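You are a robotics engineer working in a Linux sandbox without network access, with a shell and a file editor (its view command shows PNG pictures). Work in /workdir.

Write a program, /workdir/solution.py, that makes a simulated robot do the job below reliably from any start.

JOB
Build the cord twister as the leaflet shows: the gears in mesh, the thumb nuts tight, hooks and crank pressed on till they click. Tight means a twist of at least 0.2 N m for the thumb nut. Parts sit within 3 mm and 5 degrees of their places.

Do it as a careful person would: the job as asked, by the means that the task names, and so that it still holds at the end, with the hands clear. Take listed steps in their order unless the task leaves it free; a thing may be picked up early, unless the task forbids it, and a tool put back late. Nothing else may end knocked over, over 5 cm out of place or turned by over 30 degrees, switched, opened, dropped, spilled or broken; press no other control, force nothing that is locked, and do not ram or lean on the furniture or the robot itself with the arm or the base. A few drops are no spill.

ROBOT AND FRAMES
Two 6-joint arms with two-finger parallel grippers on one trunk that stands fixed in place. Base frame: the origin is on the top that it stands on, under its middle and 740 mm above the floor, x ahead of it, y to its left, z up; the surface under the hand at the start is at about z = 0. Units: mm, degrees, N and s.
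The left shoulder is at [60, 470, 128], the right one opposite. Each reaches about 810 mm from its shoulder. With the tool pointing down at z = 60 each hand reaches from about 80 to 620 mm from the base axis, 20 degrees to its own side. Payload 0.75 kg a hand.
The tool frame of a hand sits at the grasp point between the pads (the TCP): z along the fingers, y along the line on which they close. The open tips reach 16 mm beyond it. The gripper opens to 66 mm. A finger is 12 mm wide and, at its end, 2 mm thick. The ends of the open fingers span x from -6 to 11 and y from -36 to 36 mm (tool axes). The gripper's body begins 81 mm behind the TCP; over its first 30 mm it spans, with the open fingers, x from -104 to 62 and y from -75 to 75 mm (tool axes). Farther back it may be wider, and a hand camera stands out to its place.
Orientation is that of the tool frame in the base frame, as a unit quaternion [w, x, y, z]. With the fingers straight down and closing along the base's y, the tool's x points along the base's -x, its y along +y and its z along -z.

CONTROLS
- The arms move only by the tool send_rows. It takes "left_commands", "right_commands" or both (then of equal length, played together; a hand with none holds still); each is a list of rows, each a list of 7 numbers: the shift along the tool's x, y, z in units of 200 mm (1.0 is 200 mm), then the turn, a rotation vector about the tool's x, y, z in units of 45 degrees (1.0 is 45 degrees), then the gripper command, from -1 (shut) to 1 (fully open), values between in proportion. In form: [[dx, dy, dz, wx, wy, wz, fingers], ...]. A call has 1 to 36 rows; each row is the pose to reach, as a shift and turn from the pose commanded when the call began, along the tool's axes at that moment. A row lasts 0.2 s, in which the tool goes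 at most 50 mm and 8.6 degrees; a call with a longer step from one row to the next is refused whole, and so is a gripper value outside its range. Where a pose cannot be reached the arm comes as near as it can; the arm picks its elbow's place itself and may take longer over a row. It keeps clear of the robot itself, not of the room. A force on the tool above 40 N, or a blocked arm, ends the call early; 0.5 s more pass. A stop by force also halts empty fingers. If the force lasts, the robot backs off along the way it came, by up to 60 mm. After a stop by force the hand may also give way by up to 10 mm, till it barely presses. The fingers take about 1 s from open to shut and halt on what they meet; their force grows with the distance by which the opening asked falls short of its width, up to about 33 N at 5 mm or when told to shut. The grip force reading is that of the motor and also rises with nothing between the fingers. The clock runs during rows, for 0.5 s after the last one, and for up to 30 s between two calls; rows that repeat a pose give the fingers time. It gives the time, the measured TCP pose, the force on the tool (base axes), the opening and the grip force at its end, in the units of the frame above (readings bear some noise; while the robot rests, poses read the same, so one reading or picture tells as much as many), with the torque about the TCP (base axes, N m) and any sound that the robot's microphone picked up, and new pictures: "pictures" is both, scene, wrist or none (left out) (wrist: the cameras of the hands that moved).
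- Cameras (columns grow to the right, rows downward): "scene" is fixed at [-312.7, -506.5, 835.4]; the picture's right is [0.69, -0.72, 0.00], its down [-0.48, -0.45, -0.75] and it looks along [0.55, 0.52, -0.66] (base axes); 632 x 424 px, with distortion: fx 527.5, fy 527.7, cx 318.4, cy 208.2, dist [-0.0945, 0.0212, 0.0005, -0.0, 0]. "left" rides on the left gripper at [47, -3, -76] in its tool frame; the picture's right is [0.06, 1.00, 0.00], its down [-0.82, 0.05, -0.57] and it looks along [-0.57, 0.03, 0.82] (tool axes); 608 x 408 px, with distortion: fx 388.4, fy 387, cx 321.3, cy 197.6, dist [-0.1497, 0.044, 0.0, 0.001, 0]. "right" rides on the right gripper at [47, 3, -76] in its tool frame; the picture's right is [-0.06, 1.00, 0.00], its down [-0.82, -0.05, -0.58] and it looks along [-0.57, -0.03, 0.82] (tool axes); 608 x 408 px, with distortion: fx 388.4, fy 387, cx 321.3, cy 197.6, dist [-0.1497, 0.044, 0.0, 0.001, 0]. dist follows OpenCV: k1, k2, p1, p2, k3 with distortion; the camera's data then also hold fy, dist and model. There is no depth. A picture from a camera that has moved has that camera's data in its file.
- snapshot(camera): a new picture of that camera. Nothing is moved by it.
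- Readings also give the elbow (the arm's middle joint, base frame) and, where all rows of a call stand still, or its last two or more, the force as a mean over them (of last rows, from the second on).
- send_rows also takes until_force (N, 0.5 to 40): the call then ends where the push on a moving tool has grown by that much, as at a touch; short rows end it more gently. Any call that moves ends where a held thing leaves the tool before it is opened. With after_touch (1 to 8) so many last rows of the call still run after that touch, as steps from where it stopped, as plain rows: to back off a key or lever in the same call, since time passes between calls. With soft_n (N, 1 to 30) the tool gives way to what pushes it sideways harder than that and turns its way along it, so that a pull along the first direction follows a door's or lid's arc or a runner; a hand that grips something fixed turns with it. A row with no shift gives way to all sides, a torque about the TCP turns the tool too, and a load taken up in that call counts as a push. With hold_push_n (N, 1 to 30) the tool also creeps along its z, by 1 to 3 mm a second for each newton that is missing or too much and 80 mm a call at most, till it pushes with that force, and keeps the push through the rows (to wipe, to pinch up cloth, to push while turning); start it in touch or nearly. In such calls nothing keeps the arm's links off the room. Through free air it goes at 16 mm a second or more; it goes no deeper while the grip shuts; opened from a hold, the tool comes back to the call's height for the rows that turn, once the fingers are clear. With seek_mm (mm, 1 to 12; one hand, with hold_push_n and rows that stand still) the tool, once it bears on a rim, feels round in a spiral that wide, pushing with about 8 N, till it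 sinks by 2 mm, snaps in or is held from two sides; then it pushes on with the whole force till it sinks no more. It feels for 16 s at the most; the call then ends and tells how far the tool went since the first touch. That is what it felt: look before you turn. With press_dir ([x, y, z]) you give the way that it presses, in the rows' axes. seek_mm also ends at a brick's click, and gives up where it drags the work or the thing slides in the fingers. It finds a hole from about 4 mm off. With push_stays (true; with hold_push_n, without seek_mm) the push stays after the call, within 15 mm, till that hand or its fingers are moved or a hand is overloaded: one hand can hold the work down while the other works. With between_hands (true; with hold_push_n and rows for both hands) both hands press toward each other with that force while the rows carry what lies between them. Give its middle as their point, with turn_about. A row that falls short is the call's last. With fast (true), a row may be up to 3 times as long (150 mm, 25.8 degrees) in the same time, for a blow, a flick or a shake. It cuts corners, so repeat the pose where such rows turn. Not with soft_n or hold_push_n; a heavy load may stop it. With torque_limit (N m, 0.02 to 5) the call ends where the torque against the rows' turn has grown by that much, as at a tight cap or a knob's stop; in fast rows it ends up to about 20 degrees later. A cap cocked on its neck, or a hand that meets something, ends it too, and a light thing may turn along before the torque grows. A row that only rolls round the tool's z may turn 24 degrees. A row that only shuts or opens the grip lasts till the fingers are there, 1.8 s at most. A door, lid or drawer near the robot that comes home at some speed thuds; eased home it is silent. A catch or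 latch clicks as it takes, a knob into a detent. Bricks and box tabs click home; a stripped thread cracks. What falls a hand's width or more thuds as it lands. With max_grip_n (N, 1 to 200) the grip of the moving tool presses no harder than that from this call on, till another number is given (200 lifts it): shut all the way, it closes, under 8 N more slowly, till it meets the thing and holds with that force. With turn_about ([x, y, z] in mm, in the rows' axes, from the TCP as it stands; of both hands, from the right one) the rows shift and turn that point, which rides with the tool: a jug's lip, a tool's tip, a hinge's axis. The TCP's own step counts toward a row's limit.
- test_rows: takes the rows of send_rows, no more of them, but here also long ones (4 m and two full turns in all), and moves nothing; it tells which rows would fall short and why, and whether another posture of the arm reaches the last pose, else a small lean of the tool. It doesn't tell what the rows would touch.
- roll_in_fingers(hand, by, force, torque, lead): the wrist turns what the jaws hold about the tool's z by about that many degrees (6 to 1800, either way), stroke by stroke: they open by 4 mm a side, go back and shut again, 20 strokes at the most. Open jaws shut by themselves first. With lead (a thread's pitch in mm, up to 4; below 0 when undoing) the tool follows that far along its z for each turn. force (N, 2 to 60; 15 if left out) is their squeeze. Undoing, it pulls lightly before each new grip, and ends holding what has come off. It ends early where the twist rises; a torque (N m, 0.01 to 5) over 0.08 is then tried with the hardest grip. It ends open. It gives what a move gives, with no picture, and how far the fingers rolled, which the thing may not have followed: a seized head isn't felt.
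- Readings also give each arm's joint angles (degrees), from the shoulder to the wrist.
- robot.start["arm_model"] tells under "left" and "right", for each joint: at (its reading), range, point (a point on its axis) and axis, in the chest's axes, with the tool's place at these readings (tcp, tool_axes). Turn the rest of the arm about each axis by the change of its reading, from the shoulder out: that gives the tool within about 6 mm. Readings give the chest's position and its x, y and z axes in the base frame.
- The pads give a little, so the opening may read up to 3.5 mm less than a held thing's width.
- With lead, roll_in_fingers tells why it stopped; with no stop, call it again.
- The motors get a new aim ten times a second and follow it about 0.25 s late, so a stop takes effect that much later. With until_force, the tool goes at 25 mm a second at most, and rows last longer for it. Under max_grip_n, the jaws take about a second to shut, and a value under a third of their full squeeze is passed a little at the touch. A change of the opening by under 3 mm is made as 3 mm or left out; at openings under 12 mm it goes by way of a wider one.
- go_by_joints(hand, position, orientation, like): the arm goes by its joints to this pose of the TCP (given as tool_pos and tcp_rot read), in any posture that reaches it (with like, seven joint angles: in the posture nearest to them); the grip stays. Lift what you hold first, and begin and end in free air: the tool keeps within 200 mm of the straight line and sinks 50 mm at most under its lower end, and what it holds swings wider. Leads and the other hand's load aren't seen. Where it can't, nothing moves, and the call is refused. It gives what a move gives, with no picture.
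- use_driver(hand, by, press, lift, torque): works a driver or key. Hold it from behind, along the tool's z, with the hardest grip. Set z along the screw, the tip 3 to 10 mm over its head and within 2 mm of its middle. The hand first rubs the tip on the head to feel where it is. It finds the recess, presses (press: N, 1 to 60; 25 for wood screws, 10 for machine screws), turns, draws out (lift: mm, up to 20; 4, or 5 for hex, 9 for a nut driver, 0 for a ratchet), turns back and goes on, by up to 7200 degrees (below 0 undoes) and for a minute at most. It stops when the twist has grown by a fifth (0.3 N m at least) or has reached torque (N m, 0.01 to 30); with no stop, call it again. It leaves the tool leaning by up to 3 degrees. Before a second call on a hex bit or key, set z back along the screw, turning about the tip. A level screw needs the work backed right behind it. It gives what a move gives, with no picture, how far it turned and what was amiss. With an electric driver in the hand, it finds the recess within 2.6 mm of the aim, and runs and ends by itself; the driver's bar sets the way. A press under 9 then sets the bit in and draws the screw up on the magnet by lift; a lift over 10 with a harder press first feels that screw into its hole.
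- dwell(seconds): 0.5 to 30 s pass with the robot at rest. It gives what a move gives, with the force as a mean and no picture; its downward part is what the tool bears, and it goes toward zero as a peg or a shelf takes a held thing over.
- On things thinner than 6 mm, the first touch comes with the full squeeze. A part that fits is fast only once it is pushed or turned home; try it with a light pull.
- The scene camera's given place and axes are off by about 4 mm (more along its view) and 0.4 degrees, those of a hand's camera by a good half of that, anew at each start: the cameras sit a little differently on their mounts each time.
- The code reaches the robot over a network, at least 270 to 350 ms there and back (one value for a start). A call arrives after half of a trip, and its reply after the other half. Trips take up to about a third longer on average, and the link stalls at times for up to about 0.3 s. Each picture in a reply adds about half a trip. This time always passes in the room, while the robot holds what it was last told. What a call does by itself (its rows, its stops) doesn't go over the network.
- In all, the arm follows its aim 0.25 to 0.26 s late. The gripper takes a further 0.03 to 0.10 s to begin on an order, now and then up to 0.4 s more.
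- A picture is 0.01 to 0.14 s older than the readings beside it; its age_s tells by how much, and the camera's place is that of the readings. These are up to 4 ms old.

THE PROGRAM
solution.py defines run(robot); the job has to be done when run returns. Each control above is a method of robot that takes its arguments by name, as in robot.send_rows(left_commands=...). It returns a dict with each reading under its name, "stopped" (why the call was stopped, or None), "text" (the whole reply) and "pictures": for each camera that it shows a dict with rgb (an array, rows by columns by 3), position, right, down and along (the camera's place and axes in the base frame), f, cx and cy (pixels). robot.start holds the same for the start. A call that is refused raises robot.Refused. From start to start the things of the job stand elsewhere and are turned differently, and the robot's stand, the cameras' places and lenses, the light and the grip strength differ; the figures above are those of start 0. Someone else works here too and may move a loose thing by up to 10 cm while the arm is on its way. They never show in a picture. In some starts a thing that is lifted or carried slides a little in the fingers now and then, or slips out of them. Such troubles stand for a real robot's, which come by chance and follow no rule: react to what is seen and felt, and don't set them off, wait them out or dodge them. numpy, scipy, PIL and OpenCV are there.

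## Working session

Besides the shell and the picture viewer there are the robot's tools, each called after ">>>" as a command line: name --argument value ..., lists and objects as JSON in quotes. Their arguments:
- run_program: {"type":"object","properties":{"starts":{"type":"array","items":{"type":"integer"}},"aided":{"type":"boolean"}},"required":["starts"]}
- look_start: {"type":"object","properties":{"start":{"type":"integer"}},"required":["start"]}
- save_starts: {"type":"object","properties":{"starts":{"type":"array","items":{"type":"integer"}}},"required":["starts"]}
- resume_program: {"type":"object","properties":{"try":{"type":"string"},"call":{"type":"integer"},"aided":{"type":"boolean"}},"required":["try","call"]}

Start 0 reads:
time: 0.0
left_tool_pos: [341.2, 402.5, 316.5]
left_tcp_rot: [-0.009, -0.001, 1.0, 0.002]
left_ft_force: [0.6, 0.1, -0.7]
left_torque: [0.03, -0.02, -0.02]
left_finger_gap: 66.0
left_grip_force: 0.1
left_joint angles: [13.4, -10.3, 0.0, 84.4, 0.1, 107.1, 13.5]
left_elbow: [65.0, 469.0, 434.0]
right_tool_pos: [394.8, -469.4, 202.3]
right_tcp_rot: [-0.01, -0.002, 1.0, -0.001]
right_ft_force: [-0.7, -0.2, -1.1]
right_torque: [-0.01, 0.01, -0.01]
right_finger_gap: 66.0
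right_grip_force: 0.0
right_joint angles: [0.2, -3.7, 0.0, 99.3, -0.1, 85.5, -0.1]
right_elbow: [100.0, -470.1, 431.2]
chest position: [0.1, -0.0, 128.1]
chest axes: [[1.0, 0.0, 0.0], [0.0, 1.0, 0.0], [0.0, 0.0, 1.0]]
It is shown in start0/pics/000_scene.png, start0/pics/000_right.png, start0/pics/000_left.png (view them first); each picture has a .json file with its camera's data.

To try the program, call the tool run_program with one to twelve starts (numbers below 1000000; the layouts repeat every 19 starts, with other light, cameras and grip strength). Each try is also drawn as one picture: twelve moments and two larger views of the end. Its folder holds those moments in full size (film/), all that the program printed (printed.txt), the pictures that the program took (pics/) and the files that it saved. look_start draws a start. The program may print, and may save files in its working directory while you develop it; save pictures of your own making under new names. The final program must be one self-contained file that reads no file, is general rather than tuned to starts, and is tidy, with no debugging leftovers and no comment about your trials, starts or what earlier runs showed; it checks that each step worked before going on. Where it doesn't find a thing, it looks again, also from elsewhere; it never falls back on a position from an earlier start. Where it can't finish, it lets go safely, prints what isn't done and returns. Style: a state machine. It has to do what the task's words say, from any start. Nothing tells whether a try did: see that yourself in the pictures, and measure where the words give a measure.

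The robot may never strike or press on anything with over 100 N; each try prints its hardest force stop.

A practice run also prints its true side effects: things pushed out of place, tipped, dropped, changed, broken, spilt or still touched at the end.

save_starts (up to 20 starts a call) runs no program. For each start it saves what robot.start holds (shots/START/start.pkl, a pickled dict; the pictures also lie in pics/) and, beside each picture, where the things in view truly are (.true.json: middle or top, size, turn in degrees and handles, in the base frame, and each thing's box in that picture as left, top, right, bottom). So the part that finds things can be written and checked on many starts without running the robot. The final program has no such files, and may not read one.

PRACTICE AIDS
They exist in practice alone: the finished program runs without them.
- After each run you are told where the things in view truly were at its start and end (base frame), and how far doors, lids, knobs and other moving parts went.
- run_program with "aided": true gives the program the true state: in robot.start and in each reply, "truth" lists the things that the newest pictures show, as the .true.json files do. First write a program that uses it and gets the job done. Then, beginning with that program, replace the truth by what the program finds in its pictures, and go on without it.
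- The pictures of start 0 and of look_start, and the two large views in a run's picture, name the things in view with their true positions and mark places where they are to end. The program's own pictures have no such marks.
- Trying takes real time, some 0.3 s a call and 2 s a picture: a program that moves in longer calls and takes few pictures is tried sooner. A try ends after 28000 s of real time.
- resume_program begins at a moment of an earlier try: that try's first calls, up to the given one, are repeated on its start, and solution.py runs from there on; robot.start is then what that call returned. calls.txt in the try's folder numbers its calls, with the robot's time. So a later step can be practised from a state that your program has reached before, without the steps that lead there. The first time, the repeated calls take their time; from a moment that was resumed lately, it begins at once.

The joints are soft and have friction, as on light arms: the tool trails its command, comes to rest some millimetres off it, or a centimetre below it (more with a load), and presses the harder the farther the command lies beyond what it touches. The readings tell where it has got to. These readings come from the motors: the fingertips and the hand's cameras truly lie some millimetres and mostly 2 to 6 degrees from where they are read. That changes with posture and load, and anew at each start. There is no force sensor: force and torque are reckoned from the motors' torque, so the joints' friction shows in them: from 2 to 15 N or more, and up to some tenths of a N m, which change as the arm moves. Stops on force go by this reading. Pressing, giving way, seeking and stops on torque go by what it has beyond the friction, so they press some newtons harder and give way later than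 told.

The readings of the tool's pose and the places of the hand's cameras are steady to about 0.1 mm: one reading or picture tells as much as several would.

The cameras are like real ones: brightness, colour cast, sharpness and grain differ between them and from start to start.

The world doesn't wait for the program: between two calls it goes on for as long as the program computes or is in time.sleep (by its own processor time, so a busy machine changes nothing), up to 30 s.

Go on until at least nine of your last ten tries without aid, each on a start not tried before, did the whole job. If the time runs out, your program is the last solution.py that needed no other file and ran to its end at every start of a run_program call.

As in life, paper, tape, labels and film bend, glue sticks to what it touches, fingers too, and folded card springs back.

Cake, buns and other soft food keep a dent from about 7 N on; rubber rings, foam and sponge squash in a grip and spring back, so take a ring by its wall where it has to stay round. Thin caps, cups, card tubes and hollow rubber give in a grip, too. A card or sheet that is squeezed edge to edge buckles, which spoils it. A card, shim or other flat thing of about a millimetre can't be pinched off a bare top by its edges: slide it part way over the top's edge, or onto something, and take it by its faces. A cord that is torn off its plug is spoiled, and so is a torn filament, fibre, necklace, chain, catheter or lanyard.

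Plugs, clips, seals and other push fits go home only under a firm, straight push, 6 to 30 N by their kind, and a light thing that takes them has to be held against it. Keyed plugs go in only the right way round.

```bash
cd /workdir; ls -laR . | head -50; cat start0/pics/*.json; nproc; free -g; python3 -V
```

```text
.:
total 16
drwxr-xr-x  4 agent agent 4096 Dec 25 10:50 .
drwxr-xr-x 22 root  root  4096 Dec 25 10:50 ..
drwxr-xr-x  2 agent agent 4096 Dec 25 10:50 pics
drwxr-xr-x  3 agent agent 4096 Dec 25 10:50 start0

./pics:
total 8
drwxr-xr-x 2 agent agent 4096 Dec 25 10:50 .
drwxr-xr-x 4 agent agent 4096 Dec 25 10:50 ..

./start0:
total 12
drwxr-xr-x 3 agent agent 4096 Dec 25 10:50 .
drwxr-xr-x 4 agent agent 4096 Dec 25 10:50 ..
drwxr-xr-x 2 agent agent 4096 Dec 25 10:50 pics

./start0/pics:
total 976
drwxr-xr-x 2 agent agent   4096 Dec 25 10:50 .
drwxr-xr-x 3 agent agent   4096 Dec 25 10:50 ..
-rw-r--r-- 1 agent agent    268 Jan  1  1970 000_left.json
-rw-r--r-- 1 agent agent 280859 Jan  1  1970 000_left.png
-rw-r--r-- 1 agent agent    268 Jan  1  1970 000_right.json
-rw-r--r-- 1 agent agent 304086 Jan  1  1970 000_right.png
-rw-r--r-- 1 agent agent    273 Jan  1  1970 000_scene.json
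-rw-r--r-- 1 agent agent 387926 Jan  1  1970 000_scene.png
{"position": [295.8, 399.7, 393.6], "right": [-0.0611, 0.9981, 0.0044], "down": [0.8268, 0.0482, 0.5604], "along": [0.5591, 0.0379, -0.8282], "f": 388.4, "cx": 321.3, "cy": 197.6, "fy": 387.0, "dist": [-0.1497, 0.044, 0.0, 0.001, 0], "model": "radial", "age_s": 0.025}{"position": [349.0, -467.3, 278.8], "right": [0.056, 0.9984, -0.002], "down": [0.8273, -0.0453, 0.5598], "along": [0.5589, -0.033, -0.8286], "f": 388.4, "cx": 321.3, "cy": 197.6, "fy": 387.0, "dist": [-0.1497, 0.044, 0.0, 0.001, 0], "model": "radial", "age_s": 0.031}{"position": [-312.7, -506.5, 835.4], "right": [0.6897, -0.7241, 0.0], "down": [-0.4752, -0.4527, -0.7545], "along": [0.5463, 0.5204, -0.6563], "f": 527.5, "cx": 318.4, "cy": 208.2, "fy": 527.7, "dist": [-0.0945, 0.0212, 0.0005, -0.0, 0], "model": "radial", "age_s": 0.101}2
               total        used        free      shared  buff/cache   available
Mem:               3           0           3           0           0           3
Swap:              0           0           0
Python 3.13.15
```

View /workdir/start0/pics/000_scene.png

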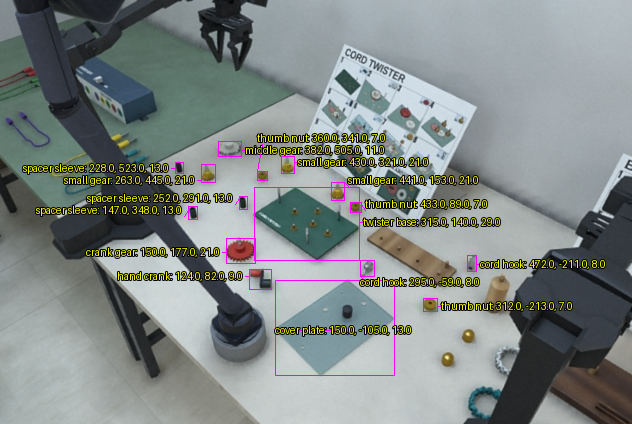

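View /workdir/start0/pics/000_right.png

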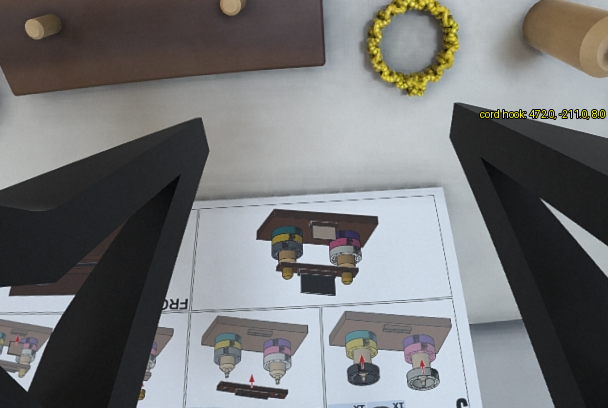

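View /workdir/start0/pics/000_left.png

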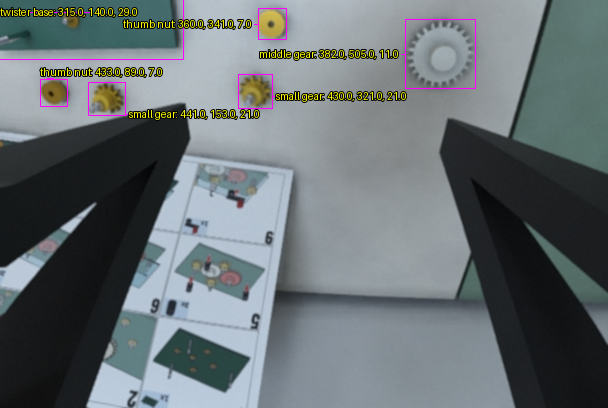

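>>> save_starts --starts '[0,1,2,3,4,5,6,7,8,9,10,11,12,13,14,15,16,17,18]'

```text
shots/0: start.pkl, pics/000_scene.true.json, pics/000_right.true.json, pics/000_left.true.json
shots/1: start.pkl, pics/000_scene.true.json, pics/000_right.true.json, pics/000_left.true.json
shots/2: start.pkl, pics/000_scene.true.json, pics/000_right.true.json, pics/000_left.true.json
shots/3: start.pkl, pics/000_scene.true.json, pics/000_right.true.json, pics/000_left.true.json
shots/4: start.pkl, pics/000_scene.true.json, pics/000_right.true.json, pics/000_left.true.json
shots/5: start.pkl, pics/000_scene.true.json, pics/000_right.true.json, pics/000_left.true.json
shots/6: start.pkl, pics/000_scene.true.json, pics/000_right.true.json, pics/000_left.true.json
shots/7: start.pkl, pics/000_scene.true.json, pics/000_right.true.json, pics/000_left.true.json
shots/8: start.pkl, pics/000_scene.true.json, pics/000_right.true.json, pics/000_left.true.json
shots/9: start.pkl, pics/000_scene.true.json, pics/000_right.true.json, pics/000_left.true.json
shots/10: start.pkl, pics/000_scene.true.json, pics/000_right.true.json, pics/000_left.true.json
shots/11: start.pkl, pics/000_scene.true.json, pics/000_right.true.json, pics/000_left.true.json
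shots/12: start.pkl, pics/000_scene.true.json, pics/000_right.true.json, pics/000_left.true.json
shots/13: start.pkl, pics/000_scene.true.json, pics/000_right.true.json, pics/000_left.true.json
shots/14: start.pkl, pics/000_scene.true.json, pics/000_right.true.json, pics/000_left.true.json
shots/15: start.pkl, pics/000_scene.true.json, pics/000_right.true.json, pics/000_left.true.json
shots/16: start.pkl, pics/000_scene.true.json, pics/000_right.true.json, pics/000_left.true.json
shots/17: start.pkl, pics/000_scene.true.json, pics/000_right.true.json, pics/000_left.true.json
shots/18: start.pkl, pics/000_scene.true.json, pics/000_right.true.json, pics/000_left.true.json
```

>>> look_start --start 1

```text
time: 0.0
left_tool_pos: [344.2, 348.4, 282.0]
left_tcp_rot: [-0.009, 0.001, 1.0, 0.003]
left_ft_force: [0.1, -0.5, -0.3]
left_torque: [0.02, -0.01, 0.02]
left_finger_gap: 66.0
left_grip_force: 0.1
left_joint angles: [23.1, -8.1, 0.0, 88.8, 0.0, 100.4, 23.0]
left_elbow: [75.1, 463.0, 432.9]
right_tool_pos: [347.9, -43.6, 207.8]
right_tcp_rot: [-0.008, -0.005, 1.0, -0.01]
right_ft_force: [0.6, 0.8, 0.6]
right_torque: [-0.01, 0.03, 0.04]
right_finger_gap: 66.0
right_grip_force: 0.2
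right_joint angles: [55.9, 37.5, 0.0, 37.4, 0.1, 106.5, 55.3]
right_elbow: [189.0, -278.9, 330.1]
chest position: [-0.0, -0.1, 127.9]
chest axes: [[1.0, 0.0, 0.0], [0.0, 1.0, 0.0], [0.0, 0.0, 1.0]]
pictures: runs/002_start1/pics/000_scene.png, runs/002_start1/pics/000_right.png, runs/002_start1/pics/000_left.png
```

```bash
cd /workdir; ls shots/0 shots/0/pics; python3 -c "
import json
d=json.load(open('shots/0/pics/000_scene.true.json'))
print(type(d))
for t in (d if isinstance(d,list) else d.items()): print(t)
import pickle
s=pickle.load(open('shots/0/start.pkl','rb'))
for k,v in s.items():
    if k!='pictures': print(k, v)
print({k:{kk:(vv if kk!='rgb' else vv.shape) for kk,vv in v.items()} for k,v in s['pictures'].items()})
"
```

```text
shots/0:
pics
start.pkl

shots/0/pics:
000_left.json
000_left.png
000_left.true.json
000_right.json
000_right.png
000_right.true.json
000_scene.json
000_scene.png
000_scene.true.json
<class 'dict'>
('time_s', 0.0)
('things', [{'name': 'twister base', 'centre': [315.0, 140.0, 29.0], 'size': [210.0, 140.0, 57.0], 'yaw': -90.0, 'tilt': 0, 'foot_top_z': [0.0, 58.0], 'box': [254, 187, 359, 260]}, {'name': 'middle gear', 'centre': [382.0, 505.0, 11.0], 'size': [64.0, 64.0, 22.0], 'yaw': 144.0, 'tilt': 0, 'foot_top_z': [0.0, 22.0], 'box': [218, 141, 241, 156]}, {'name': 'crank gear', 'centre': [150.0, 177.0, 21.0], 'size': [64.0, 64.0, 42.0], 'yaw': -100.0, 'tilt': 0, 'foot_top_z': [0.0, 42.0], 'box': [226, 238, 255, 263]}, {'name': 'small gear', 'centre': [263.0, 445.0, 21.0], 'size': [34.0, 34.0, 42.0], 'yaw': -137.0, 'tilt': 0, 'foot_top_z': [0.0, 42.0], 'box': [201, 164, 215, 182]}, {'name': 'spacer sleeve', 'centre': [252.0, 291.0, 13.0], 'size': [16.0, 16.0, 25.0], 'yaw': 146.0, 'tilt': 0, 'foot_top_z': [0.0, 25.0], 'box': [239, 196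, 247, 209]}, {'name': 'small gear', 'centre': [441.0, 153.0, 21.0], 'size': [34.0, 34.0, 42.0], 'yaw': -147.0, 'tilt': 0, 'foot_top_z': [0.0, 42.0], 'box': [331, 182, 344, 200]}, {'name': 'spacer sleeve', 'centre': [228.0, 523.0, 13.0], 'size': [16.0, 16.0, 25.0], 'yaw': -180.0, 'tilt': 0, 'foot_top_z': [0.0, 25.0], 'box': [175, 162, 183, 173]}, {'name': 'small gear', 'centre': [430.0, 321.0, 21.0], 'size': [34.0, 34.0, 42.0], 'yaw': 6.0, 'tilt': 0, 'foot_top_z': [0.0, 42.0], 'box': [281, 156, 294, 173]}, {'name': 'spacer sleeve', 'centre': [147.0, 348.0, 13.0], 'size': [16.0, 16.0, 25.0], 'yaw': 149.0, 'tilt': 0, 'foot_top_z': [0.0, 25.0], 'box': [188, 206, 197, 219]}, {'name': 'cover plate', 'centre': [150.0, -105.0, 13.0], 'size': [190.0, 132.0, 25.0], 'yaw': -5.0, 'tilt': 0, 'foot_top_z': [0.0, 25.0], 'box': [275, 280, 394, 375]}, {'name': 'thumb nut', 'centre': [433.0, 89.0, 7.0], 'size': [26.0, 26.0, 13.0], 'yaw': 26.0, 'tilt': 0, 'foot_top_z': [0.0, 13.0], 'box': [350, 202, 361, 212]}, {'name': 'cord hook', 'centre': [472.0, -211.0, 8.0], 'size': [19.0, 16.0, 42.0], 'yaw': 113.0, 'tilt': 90, 'foot_top_z': [-5.0, 20.0], 'box': [467, 255, 476, 271]}, {'name': 'thumb nut', 'centre': [360.0, 341.0, 7.0], 'size': [26.0, 26.0, 13.0], 'yaw': -108.0, 'tilt': 0, 'foot_top_z': [0.0, 13.0], 'box': [257, 171, 267, 180]}, {'name': 'thumb nut', 'centre': [312.0, -213.0, 7.0], 'size': [26.0, 26.0, 13.0], 'yaw': 123.0, 'tilt': 0, 'foot_top_z': [0.0, 13.0], 'box': [423, 298, 437, 311]}, {'name': 'cord hook', 'centre': [295.0, -59.0, 8.0], 'size': [19.0, 16.0, 42.0], 'yaw': -78.0, 'tilt': 90, 'foot_top_z': [-5.0, 20.0], 'box': [360, 260, 374, 276]}, {'name': 'hand crank', 'centre': [124.0, 82.0, 9.0], 'size': [46.0, 18.0, 46.0], 'yaw': -136.0, 'tilt': 90, 'foot_top_z': [-1.0, 18.0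], 'box': [249, 269, 271, 289]}])
stopped None
text time: 0.0
left_tool_pos: [341.2, 402.5, 316.5]
left_tcp_rot: [-0.009, -0.001, 1.0, 0.002]
left_ft_force: [0.6, 0.1, -0.7]
left_torque: [0.03, -0.02, -0.02]
left_finger_gap: 66.0
left_grip_force: 0.1
left_joint angles: [13.4, -10.3, 0.0, 84.4, 0.1, 107.1, 13.5]
left_elbow: [65.0, 469.0, 434.0]
right_tool_pos: [394.8, -469.4, 202.3]
right_tcp_rot: [-0.01, -0.002, 1.0, -0.001]
right_ft_force: [-0.7, -0.2, -1.1]
right_torque: [-0.01, 0.01, -0.01]
right_finger_gap: 66.0
right_grip_force: 0.0
right_joint angles: [0.2, -3.7, 0.0, 99.3, -0.1, 85.5, -0.1]
right_elbow: [100.0, -470.1, 431.2]
chest position: [0.1, -0.0, 128.1]
chest axes: [[1.0, 0.0, 0.0], [0.0, 1.0, 0.0], [0.0, 0.0, 1.0]]
time 0.0
left_tool_pos [341.2, 402.5, 316.5]
left_tcp_rot [-0.009, -0.001, 1.0, 0.002]
left_ft_force [0.6, 0.1, -0.7]
left_torque [0.03, -0.02, -0.02]
left_finger_gap 66.0
left_grip_force 0.1
left_joint angles [13.4, -10.3, 0.0, 84.4, 0.1, 107.1, 13.5]
left_elbow [65.0, 469.0, 434.0]
right_tool_pos [394.8, -469.4, 202.3]
right_tcp_rot [-0.01, -0.002, 1.0, -0.001]
right_ft_force [-0.7, -0.2, -1.1]
right_torque [-0.01, 0.01, -0.01]
right_finger_gap 66.0
right_grip_force 0.0
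right_joint angles [0.2, -3.7, 0.0, 99.3, -0.1, 85.5, -0.1]
right_elbow [100.0, -470.1, 431.2]
chest position [0.1, -0.0, 128.1]
chest axes [[1.0, 0.0, 0.0], [0.0, 1.0, 0.0], [0.0, 0.0, 1.0]]
arm_model {'left': {'at': [13.41, -10.35, 0.0, 84.38, 0.1, 107.05, 13.46], 'range': [[-175.0, 175.0], [-104.0, 70.0], [0.0, 0.0], [2.0, 178.0], [-175.0, 175.0], [-105.0, 126.0], [-175.0, 175.0]], 'point': [[60.0, 470.0, -48.0], [60.0, 470.0, 0.0], [60.0, 470.0, 0.0], [64.6, 468.9, 305.9], [251.6, 424.3, 360.9], [345.1, 402.0, 388.4], [343.2, 402.3, 283.6]], 'axis': [[0.0, 0.0, -1.0], [0.2319, 0.9727, 0.0], [0.0, 0.0, 0.0], [0.2319, 0.9727, 0.0], [-0.9352, 0.223, -0.275], [0.2324, 0.9726, -0.0017], [0.0189, -0.0028, 0.9998]], 'slides': [False, False, False, False, False, False, False], 'tcp': [341.4, 402.6, 188.6], 'tool_axes': [[-0.9998, -0.0012, 0.0181], [-0.0012, 1.0, 0.0028], [-0.0181, 0.0028, -0.9998]]}, 'right': {'at': [0.16, -3.67, 0.0, 99.26, -0.09, 85.54, -0.09], 'range': [[-175.0, 175.0], [-104.0, 70.0], [0.0, 0.0], [2.0, 178.0], [-175.0, 175.0], [-105.0, 126.0], [-175.0, 175.0]], 'point': [[60.0, -470.0, -48.0], [60.0, -470.0, 0.0], [60.0, -470.0, 0.0], [100.2, -469.9, 303.2], [299.3, -469.3, 283.8], [398.8, -469.0, 274.0], [396.7, -469.2, 169.3]], 'axis': [[0.0, 0.0, 1.0], [-0.0028, 1.0, 0.0], [0.0, 0.0, 0.0], [-0.0028, 1.0, 0.0], [0.9952, 0.0028, -0.0974], [-0.003, 1.0, -0.0016], [-0.0198, -0.0016, -0.9998]], 'slides': [False, False, False, False, False, False, False], 'tcp': [394.9, -469.4, 74.3], 'tool_axes': [[-0.9998, -0.0037, 0.019], [-0.0038, 1.0, -0.0015], [-0.019, -0.0016, -0.9998]]}}
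{'scene': {'position': array([-312.7, -506.5,  835.4]), 'right': array([ 0.6897, -0.7241,  0.    ]), 'down': array([-0.4752, -0.4527, -0.7545]), 'along': array([ 0.5463,  0.5204, -0.6563]), 'f': 527.5, 'cx': 318.4, 'cy': 208.2, 'fy': 527.7, 'dist': array([-0.0945,  0.0212,  0.0005, -0.    ,  0.    ]), 'model': 'radial', 'age_s': 0.101, 'rgb': (424, 632, 3)}, 'right': {'position': array([ 349. , -467.3,  278.8]), 'right': array([ 0.056 ,  0.9984, -0.002 ]), 'down': array([ 0.8273, -0.0453,  0.5598]), 'along': array([ 0.5589, -0.033 , -0.8286]), 'f': 388.4, 'cx': 321.3, 'cy': 197.6, 'fy': 387.0, 'dist': array([-0.1497,  0.044 ,  0.    ,  0.001 ,  0.    ]), 'model': 'radial', 'age_s': 0.031, 'rgb': (408, 608, 3)}, 'left': {'position': array([295.8, 399.7, 393.6]), 'right': array([-0.0611,  0.9981,  0.0044]), 'down': array([0.8268, 0.0482, 0.5604]), 'along': array([ 0.5591,  0.0379, -0.8282]), 'f': 388.4, 'cx': 321.3, 'cy': 197.6, 'fy': 387.0, 'dist': array([-0.1497,  0.044 ,  0.    ,  0.001 ,  0.    ]), 'model': 'radial', 'age_s': 0.025, 'rgb': (408, 608, 3)}}
```

View /workdir/runs/002_start1/pics/000_scene.png

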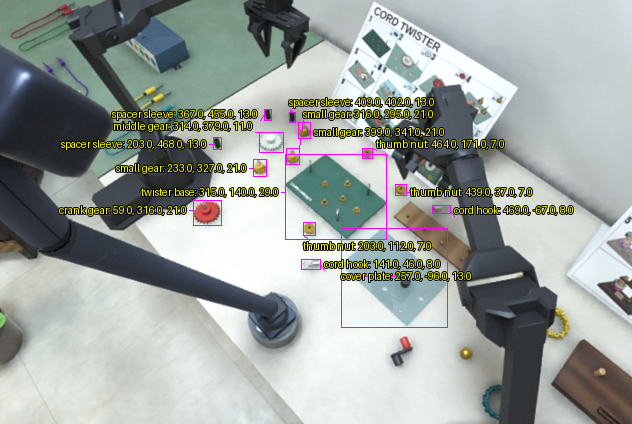

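```bash
cd /workdir; python3 -c "
import json,pickle
for s in range(19):
    th={}
    for c in ('scene','left','right'):
        d=json.load(open(f'shots/{s}/pics/000_{c}.true.json'))
        for t in d['things']: th[(t['name'],tuple(t['centre']))]=t
    st=pickle.load(open(f'shots/{s}/start.pkl','rb'))
    print('== start',s,len(th), st['left_tool_pos'], st['right_tool_pos'], st['pictures']['scene']['position'], st['chest position'])
    print('   ', '; '.join(f\"{k[0]} {int(k[1][0])},{int(k[1][1])},{int(k[1][2])} y{int(t['yaw'])} t{t['tilt']}\" for k,t in sorted(th.items())))
"
```

```text
== start 0 16 [341.2, 402.5, 316.5] [394.8, -469.4, 202.3] [-312.7 -506.5  835.4] [0.1, -0.0, 128.1]
    cord hook 295,-59,8 y-78 t90; cord hook 472,-211,8 y113 t90; cover plate 150,-105,13 y-5 t0; crank gear 150,177,21 y-100 t0; hand crank 124,82,9 y-136 t90; middle gear 382,505,11 y144 t0; small gear 263,445,21 y-137 t0; small gear 430,321,21 y6 t0; small gear 441,153,21 y-147 t0; spacer sleeve 147,348,13 y149 t0; spacer sleeve 228,523,13 y-180 t0; spacer sleeve 252,291,13 y146 t0; thumb nut 312,-213,7 y123 t0; thumb nut 360,341,7 y-108 t0; thumb nut 433,89,7 y26 t0; twister base 315,140,29 y-90 t0
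== start 1 16 [344.2, 348.4, 282.0] [347.9, -43.6, 207.8] [-123.1 -252.7  853.1] [-0.0, -0.1, 127.9]
    cord hook 141,46,8 y-127 t90; cord hook 469,-67,8 y56 t90; cord hook 497,-135,8 y-32 t90; cover plate 257,-96,13 y-91 t0; crank gear 59,316,21 y-66 t0; middle gear 314,379,11 y88 t0; small gear 233,327,21 y132 t0; small gear 316,295,21 y-73 t0; small gear 399,341,21 y156 t0; spacer sleeve 203,468,13 y-29 t0; spacer sleeve 367,455,13 y164 t0; spacer sleeve 409,402,13 y-33 t0; thumb nut 203,112,7 y-74 t0; thumb nut 439,37,7 y49 t0; thumb nut 464,171,7 y-29 t0; twister base 315,140,29 y-90 t0
== start 2 16 [302.5, 385.2, 316.1] [394.4, -470.2, 202.0] [-236.8 -398.6  927.2] [-0.0, 0.1, 128.1]
    cord hook 246,-11,8 y-158 t90; cord hook 355,-13,9 y50 t87; cord hook 447,49,8 y-130 t90; cover plate 157,-194,13 y178 t0; crank gear 40,275,21 y130 t0; middle gear 363,489,11 y-108 t0; small gear 167,133,21 y-96 t0; small gear 201,469,21 y76 t0; small gear 283,421,21 y-56 t0; spacer sleeve 120,231,13 y-177 t0; spacer sleeve 191,191,13 y152 t0; spacer sleeve 385,301,13 y134 t0; thumb nut 94,60,7 y-64 t0; thumb nut 166,240,7 y-139 t0; thumb nut 259,313,7 y50 t0; twister base 317,149,29 y-107 t0
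== start 3 16 [389.0, 406.6, 248.7] [394.7, -469.2, 202.2] [ -74.2 1193.6  833.2] [0.1, -0.1, 127.8]
    cord hook 410,-144,6 y2 t103; cord hook 428,66,8 y-159 t90; cord hook 452,149,8 y34 t88; cover plate 194,-160,13 y61 t0; crank gear 211,410,21 y64 t0; hand crank 490,-182,9 y-104 t90; middle gear 222,508,11 y-104 t0; small gear 409,539,21 y-161 t0; small gear 449,306,21 y15 t0; small gear 461,243,21 y106 t0; spacer sleeve 282,404,13 y-16 t0; spacer sleeve 396,320,13 y67 t0; spacer sleeve 454,6,13 y-75 t0; thumb nut 286,354,7 y-171 t0; thumb nut 387,255,7 y79 t0; twister base 272,140,29 y-85 t0
== start 4 16 [326.3, 475.7, 268.4] [394.7, -471.0, 201.9] [-200.8 -412.4  962.4] [-0.1, -0.1, 128.0]
    cord hook 299,-53,8 y-120 t90; cord hook 306,-104,8 y-176 t90; cord hook 523,-109,8 y158 t90; cover plate 139,-72,13 y87 t0; crank gear 473,423,21 y99 t0; middle gear 229,328,11 y-178 t0; small gear 141,133,21 y128 t0; small gear 247,473,21 y-166 t0; small gear 323,510,21 y-133 t0; spacer sleeve 162,198,13 y58 t0; spacer sleeve 295,400,13 y-7 t0; spacer sleeve 370,272,13 y-10 t0; thumb nut 83,327,7 y164 t0; thumb nut 131,245,7 y-135 t0; thumb nut 221,99,7 y-115 t0; twister base 335,126,29 y-90 t0
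== start 5 16 [333.6, 488.9, 258.3] [287.0, 9.1, 208.1] [-194.4  489.   898.1] [0.0, 0.0, 128.0]
    cord hook 140,145,8 y113 t90; cord hook 150,240,8 y3 t90; cord hook 467,177,8 y-31 t90; cover plate 200,-146,13 y-159 t0; crank gear 359,456,21 y-45 t0; middle gear 246,372,11 y-152 t0; small gear 374,305,21 y48 t0; small gear 441,317,21 y-32 t0; small gear 477,381,21 y63 t0; spacer sleeve 132,325,13 y-9 t0; spacer sleeve 412,144,13 y-71 t0; spacer sleeve 420,251,13 y-36 t0; thumb nut 72,220,7 y-76 t0; thumb nut 450,89,7 y135 t0; thumb nut 461,248,7 y-89 t0; twister base 299,150,29 y-87 t0
== start 6 16 [313.9, 277.6, 282.4] [285.5, -26.1, 208.3] [ -46.3 -566.5  759.2] [0.0, -0.0, 128.1]
    cord hook 343,-270,8 y-137 t90; cord hook 462,45,8 y-118 t90; cord hook 544,-226,8 y-80 t90; cover plate 208,-183,13 y52 t0; crank gear 143,317,21 y74 t0; middle gear 132,80,11 y121 t0; small gear 115,237,21 y110 t0; small gear 288,407,21 y-151 t0; small gear 391,410,21 y-26 t0; spacer sleeve 261,281,13 y-173 t0; spacer sleeve 320,236,13 y170 t0; spacer sleeve 449,91,13 y134 t0; thumb nut 349,320,7 y12 t0; thumb nut 425,157,7 y-86 t0; thumb nut 463,220,7 y50 t0; twister base 318,92,29 y-87 t0
== start 7 16 [274.2, 225.1, 303.9] [347.5, -53.7, 208.0] [-142.6 -640.3 1122.6] [0.2, 0.1, 128.1]
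    cord hook 340,-286,8 y159 t90; cord hook 437,97,8 y-54 t90; cord hook 503,-235,8 y153 t90; cover plate 193,-159,13 y143 t0; crank gear 162,295,21 y-104 t0; middle gear 285,470,11 y167 t0; small gear 379,305,21 y-110 t0; small gear 383,245,21 y166 t0; small gear 575,339,21 y120 t0; spacer sleeve 259,306,13 y169 t0; spacer sleeve 467,186,13 y129 t0; spacer sleeve 476,279,13 y-72 t0; thumb nut 91,200,7 y84 t0; thumb nut 198,13,7 y-123 t0; thumb nut 310,283,7 y-179 t0; twister base 311,89,29 y-88 t0
== start 8 16 [394.6, 431.3, 286.1] [394.7, -469.5, 202.0] [ -49.1 -665.7  822.8] [-0.0, 0.1, 128.0]
    cord hook 76,-28,8 y165 t90; cord hook 151,-10,8 y90 t90; cord hook 416,209,8 y-4 t90; cover plate 272,-121,13 y-83 t0; crank gear 562,411,21 y-55 t0; middle gear 433,100,11 y91 t0; small gear 214,489,21 y162 t0; small gear 281,391,21 y58 t0; small gear 410,431,21 y123 t0; spacer sleeve 127,365,13 y129 t0; spacer sleeve 214,337,13 y53 t0; spacer sleeve 462,341,13 y159 t0; thumb nut 67,155,7 y68 t0; thumb nut 120,114,7 y123 t0; thumb nut 175,277,7 y4 t0; twister base 291,143,29 y-87 t0
== start 9 16 [323.1, 384.4, 328.1] [394.9, -469.8, 202.1] [-102.4 -557.5  908. ] [-0.1, 0.1, 128.2]
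    cord hook 124,116,8 y24 t90; cord hook 421,-54,16 y-69 t90; cord hook 428,-192,8 y-127 t90; cover plate 261,-126,13 y-89 t0; crank gear 77,273,21 y-20 t0; middle gear 434,238,11 y160 t0; small gear 158,279,21 y-170 t0; small gear 229,456,21 y10 t0; small gear 252,378,21 y152 t0; spacer sleeve 291,443,13 y126 t0; spacer sleeve 326,510,13 y5 t0; spacer sleeve 336,432,13 y150 t0; thumb nut 102,-15,7 y-64 t0; thumb nut 175,81,7 y-57 t0; thumb nut 363,351,7 y88 t0; twister base 297,154,29 y-94 t0
== start 10 16 [314.7, 161.3, 243.6] [329.4, -124.0, 246.8] [-122.7  747.  1246.1] [-0.0, 0.1, 128.1]
    cord hook 121,-25,8 y174 t90; cord hook 351,-219,8 y166 t90; cord hook 523,-254,8 y85 t90; cover plate 234,-157,13 y-96 t0; crank gear 243,295,21 y-1 t0; hand crank 476,-192,9 y-29 t90; middle gear 345,357,11 y22 t0; small gear 420,264,21 y-14 t0; small gear 440,343,21 y-159 t0; spacer sleeve 404,198,13 y-150 t0; spacer sleeve 463,-20,13 y-26 t0; spacer sleeve 476,112,13 y-126 t0; thumb nut 54,76,7 y-170 t0; thumb nut 108,191,7 y69 t0; thumb nut 355,249,7 y34 t0; twister base 301,72,29 y4 t0
== start 11 16 [397.1, 390.3, 235.0] [349.1, -39.5, 207.7] [-110.3    2.3 1062. ] [-0.0, -0.2, 127.9]
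    cord hook 178,107,8 y-98 t90; cord hook 431,-152,16 y130 t90; cord hook 524,-213,8 y90 t90; cover plate 174,-183,13 y167 t0; crank gear 346,383,21 y31 t0; middle gear 390,491,11 y131 t0; small gear 103,126,21 y-45 t0; small gear 185,314,21 y52 t0; small gear 448,264,21 y-133 t0; spacer sleeve 236,335,13 y46 t0; spacer sleeve 250,537,13 y45 t0; spacer sleeve 269,392,13 y-126 t0; thumb nut 66,186,7 y178 t0; thumb nut 434,33,7 y93 t0; thumb nut 461,90,7 y-50 t0; twister base 328,152,29 y-88 t0
== start 12 16 [352.9, 313.8, 251.5] [394.8, -469.3, 201.9] [-143.9 -547.8  915.8] [-0.0, 0.0, 128.0]
    cord hook 302,-14,8 y108 t90; cord hook 312,361,8 y93 t90; cord hook 363,-159,9 y68 t86; cover plate 213,-152,13 y-6 t0; crank gear 116,314,21 y75 t0; middle gear 177,189,11 y-89 t0; small gear 206,37,21 y7 t0; small gear 210,388,21 y-31 t0; small gear 371,304,21 y29 t0; spacer sleeve 410,449,13 y-133 t0; spacer sleeve 437,225,13 y-53 t0; spacer sleeve 527,432,13 y-125 t0; thumb nut 77,122,7 y-145 t0; thumb nut 225,323,7 y145 t0; thumb nut 452,99,7 y176 t0; twister base 319,141,29 y-86 t0
== start 13 16 [342.6, 453.5, 237.7] [286.5, 9.2, 208.1] [105.3 669.6 898.7] [-0.1, 0.0, 128.0]
    cord hook 66,72,8 y30 t90; cord hook 191,29,8 y-81 t90; cord hook 470,8,8 y-87 t90; cover plate 196,-162,13 y-15 t0; crank gear 121,160,21 y-1 t0; hand crank 410,-152,14 y123 t96; middle gear 75,327,11 y20 t0; small gear 244,538,21 y153 t0; small gear 274,421,21 y-152 t0; spacer sleeve 212,105,13 y-8 t0; spacer sleeve 283,341,13 y121 t0; spacer sleeve 353,345,13 y14 t0; thumb nut 250,-13,7 y168 t0; thumb nut 434,123,7 y-19 t0; thumb nut 445,73,7 y67 t0; twister base 325,143,29 y-90 t0
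== start 14 16 [299.1, 189.7, 288.0] [347.3, -51.4, 209.1] [154.9 929.5 639.2] [-0.0, -0.2, 128.0]
    cord hook 105,24,8 y-32 t90; cord hook 424,289,8 y92 t90; cord hook 438,-85,8 y75 t111; cover plate 220,-187,13 y-12 t0; crank gear 418,508,21 y39 t0; middle gear 202,496,11 y-113 t0; small gear 314,486,21 y-137 t0; small gear 358,290,21 y133 t0; small gear 417,378,21 y135 t0; spacer sleeve 69,219,13 y-9 t0; spacer sleeve 365,356,13 y162 t0; spacer sleeve 429,318,13 y134 t0; thumb nut 174,113,7 y180 t0; thumb nut 238,-3,7 y119 t0; thumb nut 297,-66,7 y48 t0; twister base 360,130,29 y163 t0
== start 15 16 [351.9, 411.5, 248.9] [395.1, -469.2, 202.8] [-223.8 -477.9  888.4] [-0.0, 0.1, 127.9]
    cord hook 383,-215,8 y96 t88; cord hook 456,-95,8 y120 t90; cord hook 456,102,8 y74 t90; cover plate 196,-136,13 y-107 t0; crank gear 346,531,21 y-33 t0; middle gear 282,337,11 y-75 t0; small gear 293,417,21 y-74 t0; small gear 405,359,21 y30 t0; small gear 435,192,21 y31 t0; spacer sleeve 93,167,13 y-60 t0; spacer sleeve 171,432,13 y-99 t0; spacer sleeve 386,239,13 y87 t0; thumb nut 125,116,7 y-137 t0; thumb nut 172,299,7 y-97 t0; thumb nut 214,515,7 y-121 t0; twister base 277,145,29 y-87 t0
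== start 16 16 [318.6, 430.8, 287.2] [286.3, 0.4, 207.9] [ -363.9 -1229.6  1085.3] [-0.0, 0.0, 128.2]
    cord hook 358,-172,8 y-7 t90; cord hook 417,-78,16 y-167 t90; cord hook 466,31,8 y174 t90; cover plate 176,-120,13 y-141 t0; crank gear 339,296,21 y4 t0; middle gear 170,318,11 y124 t0; small gear 258,328,21 y165 t0; small gear 259,461,21 y5 t0; small gear 381,427,21 y141 t0; spacer sleeve 109,209,13 y-33 t0; spacer sleeve 274,543,13 y83 t0; spacer sleeve 443,136,13 y-40 t0; thumb nut 123,143,7 y56 t0; thumb nut 202,186,7 y110 t0; thumb nut 458,86,7 y-103 t0; twister base 315,140,29 y-90 t0
== start 17 16 [307.9, 330.9, 331.2] [286.7, -0.3, 207.8] [ -46.6 -467.2  889.8] [-0.0, -0.2, 127.9]
    cord hook 424,-37,8 y-118 t90; cord hook 465,-138,8 y170 t90; cord hook 509,-226,8 y23 t90; cover plate 151,-197,13 y88 t0; crank gear 106,142,21 y-77 t0; middle gear 481,406,11 y172 t0; small gear 293,426,21 y-125 t0; small gear 321,265,21 y-123 t0; small gear 446,324,21 y-104 t0; spacer sleeve 93,313,13 y-135 t0; spacer sleeve 363,357,13 y174 t0; spacer sleeve 436,166,13 y92 t0; thumb nut 174,273,7 y-171 t0; thumb nut 194,346,7 y81 t0; thumb nut 311,-59,7 y-176 t0; twister base 315,90,29 y-90 t0
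== start 18 16 [291.1, 445.2, 335.0] [287.5, 4.4, 208.3] [-111.9 -199.6  965.5] [0.0, -0.1, 128.1]
    cord hook 303,379,8 y9 t90; cord hook 447,44,8 y-167 t90; cord hook 488,-106,8 y-82 t90; cover plate 265,-12,13 y89 t0; crank gear 301,612,21 y-71 t0; middle gear 359,379,11 y-6 t0; small gear 138,68,21 y-161 t0; small gear 432,337,21 y73 t0; small gear 455,632,21 y-78 t0; spacer sleeve 129,210,13 y-33 t0; spacer sleeve 309,474,13 y42 t0; spacer sleeve 444,464,13 y-151 t0; thumb nut 54,151,7 y96 t0; thumb nut 208,399,7 y83 t0; thumb nut 510,523,7 y-28 t0; twister base 354,216,29 y-178 t0
```

```bash
cd /workdir; mkdir -p tmp; python3 -c "
import pickle,numpy as np
from PIL import Image
ims=[]
for s in range(19):
    st=pickle.load(open(f'shots/{s}/start.pkl','rb'))
    ims.append(st['pictures']['scene']['rgb'])
for k in range(2):
    g=ims[k*9:k*9+9]
    Image.fromarray(np.vstack([np.hstack(g[i*3:i*3+3]) for i in range(3)])).save(f'tmp/scenes{k}.png')
"
```

```text
(no output)
```

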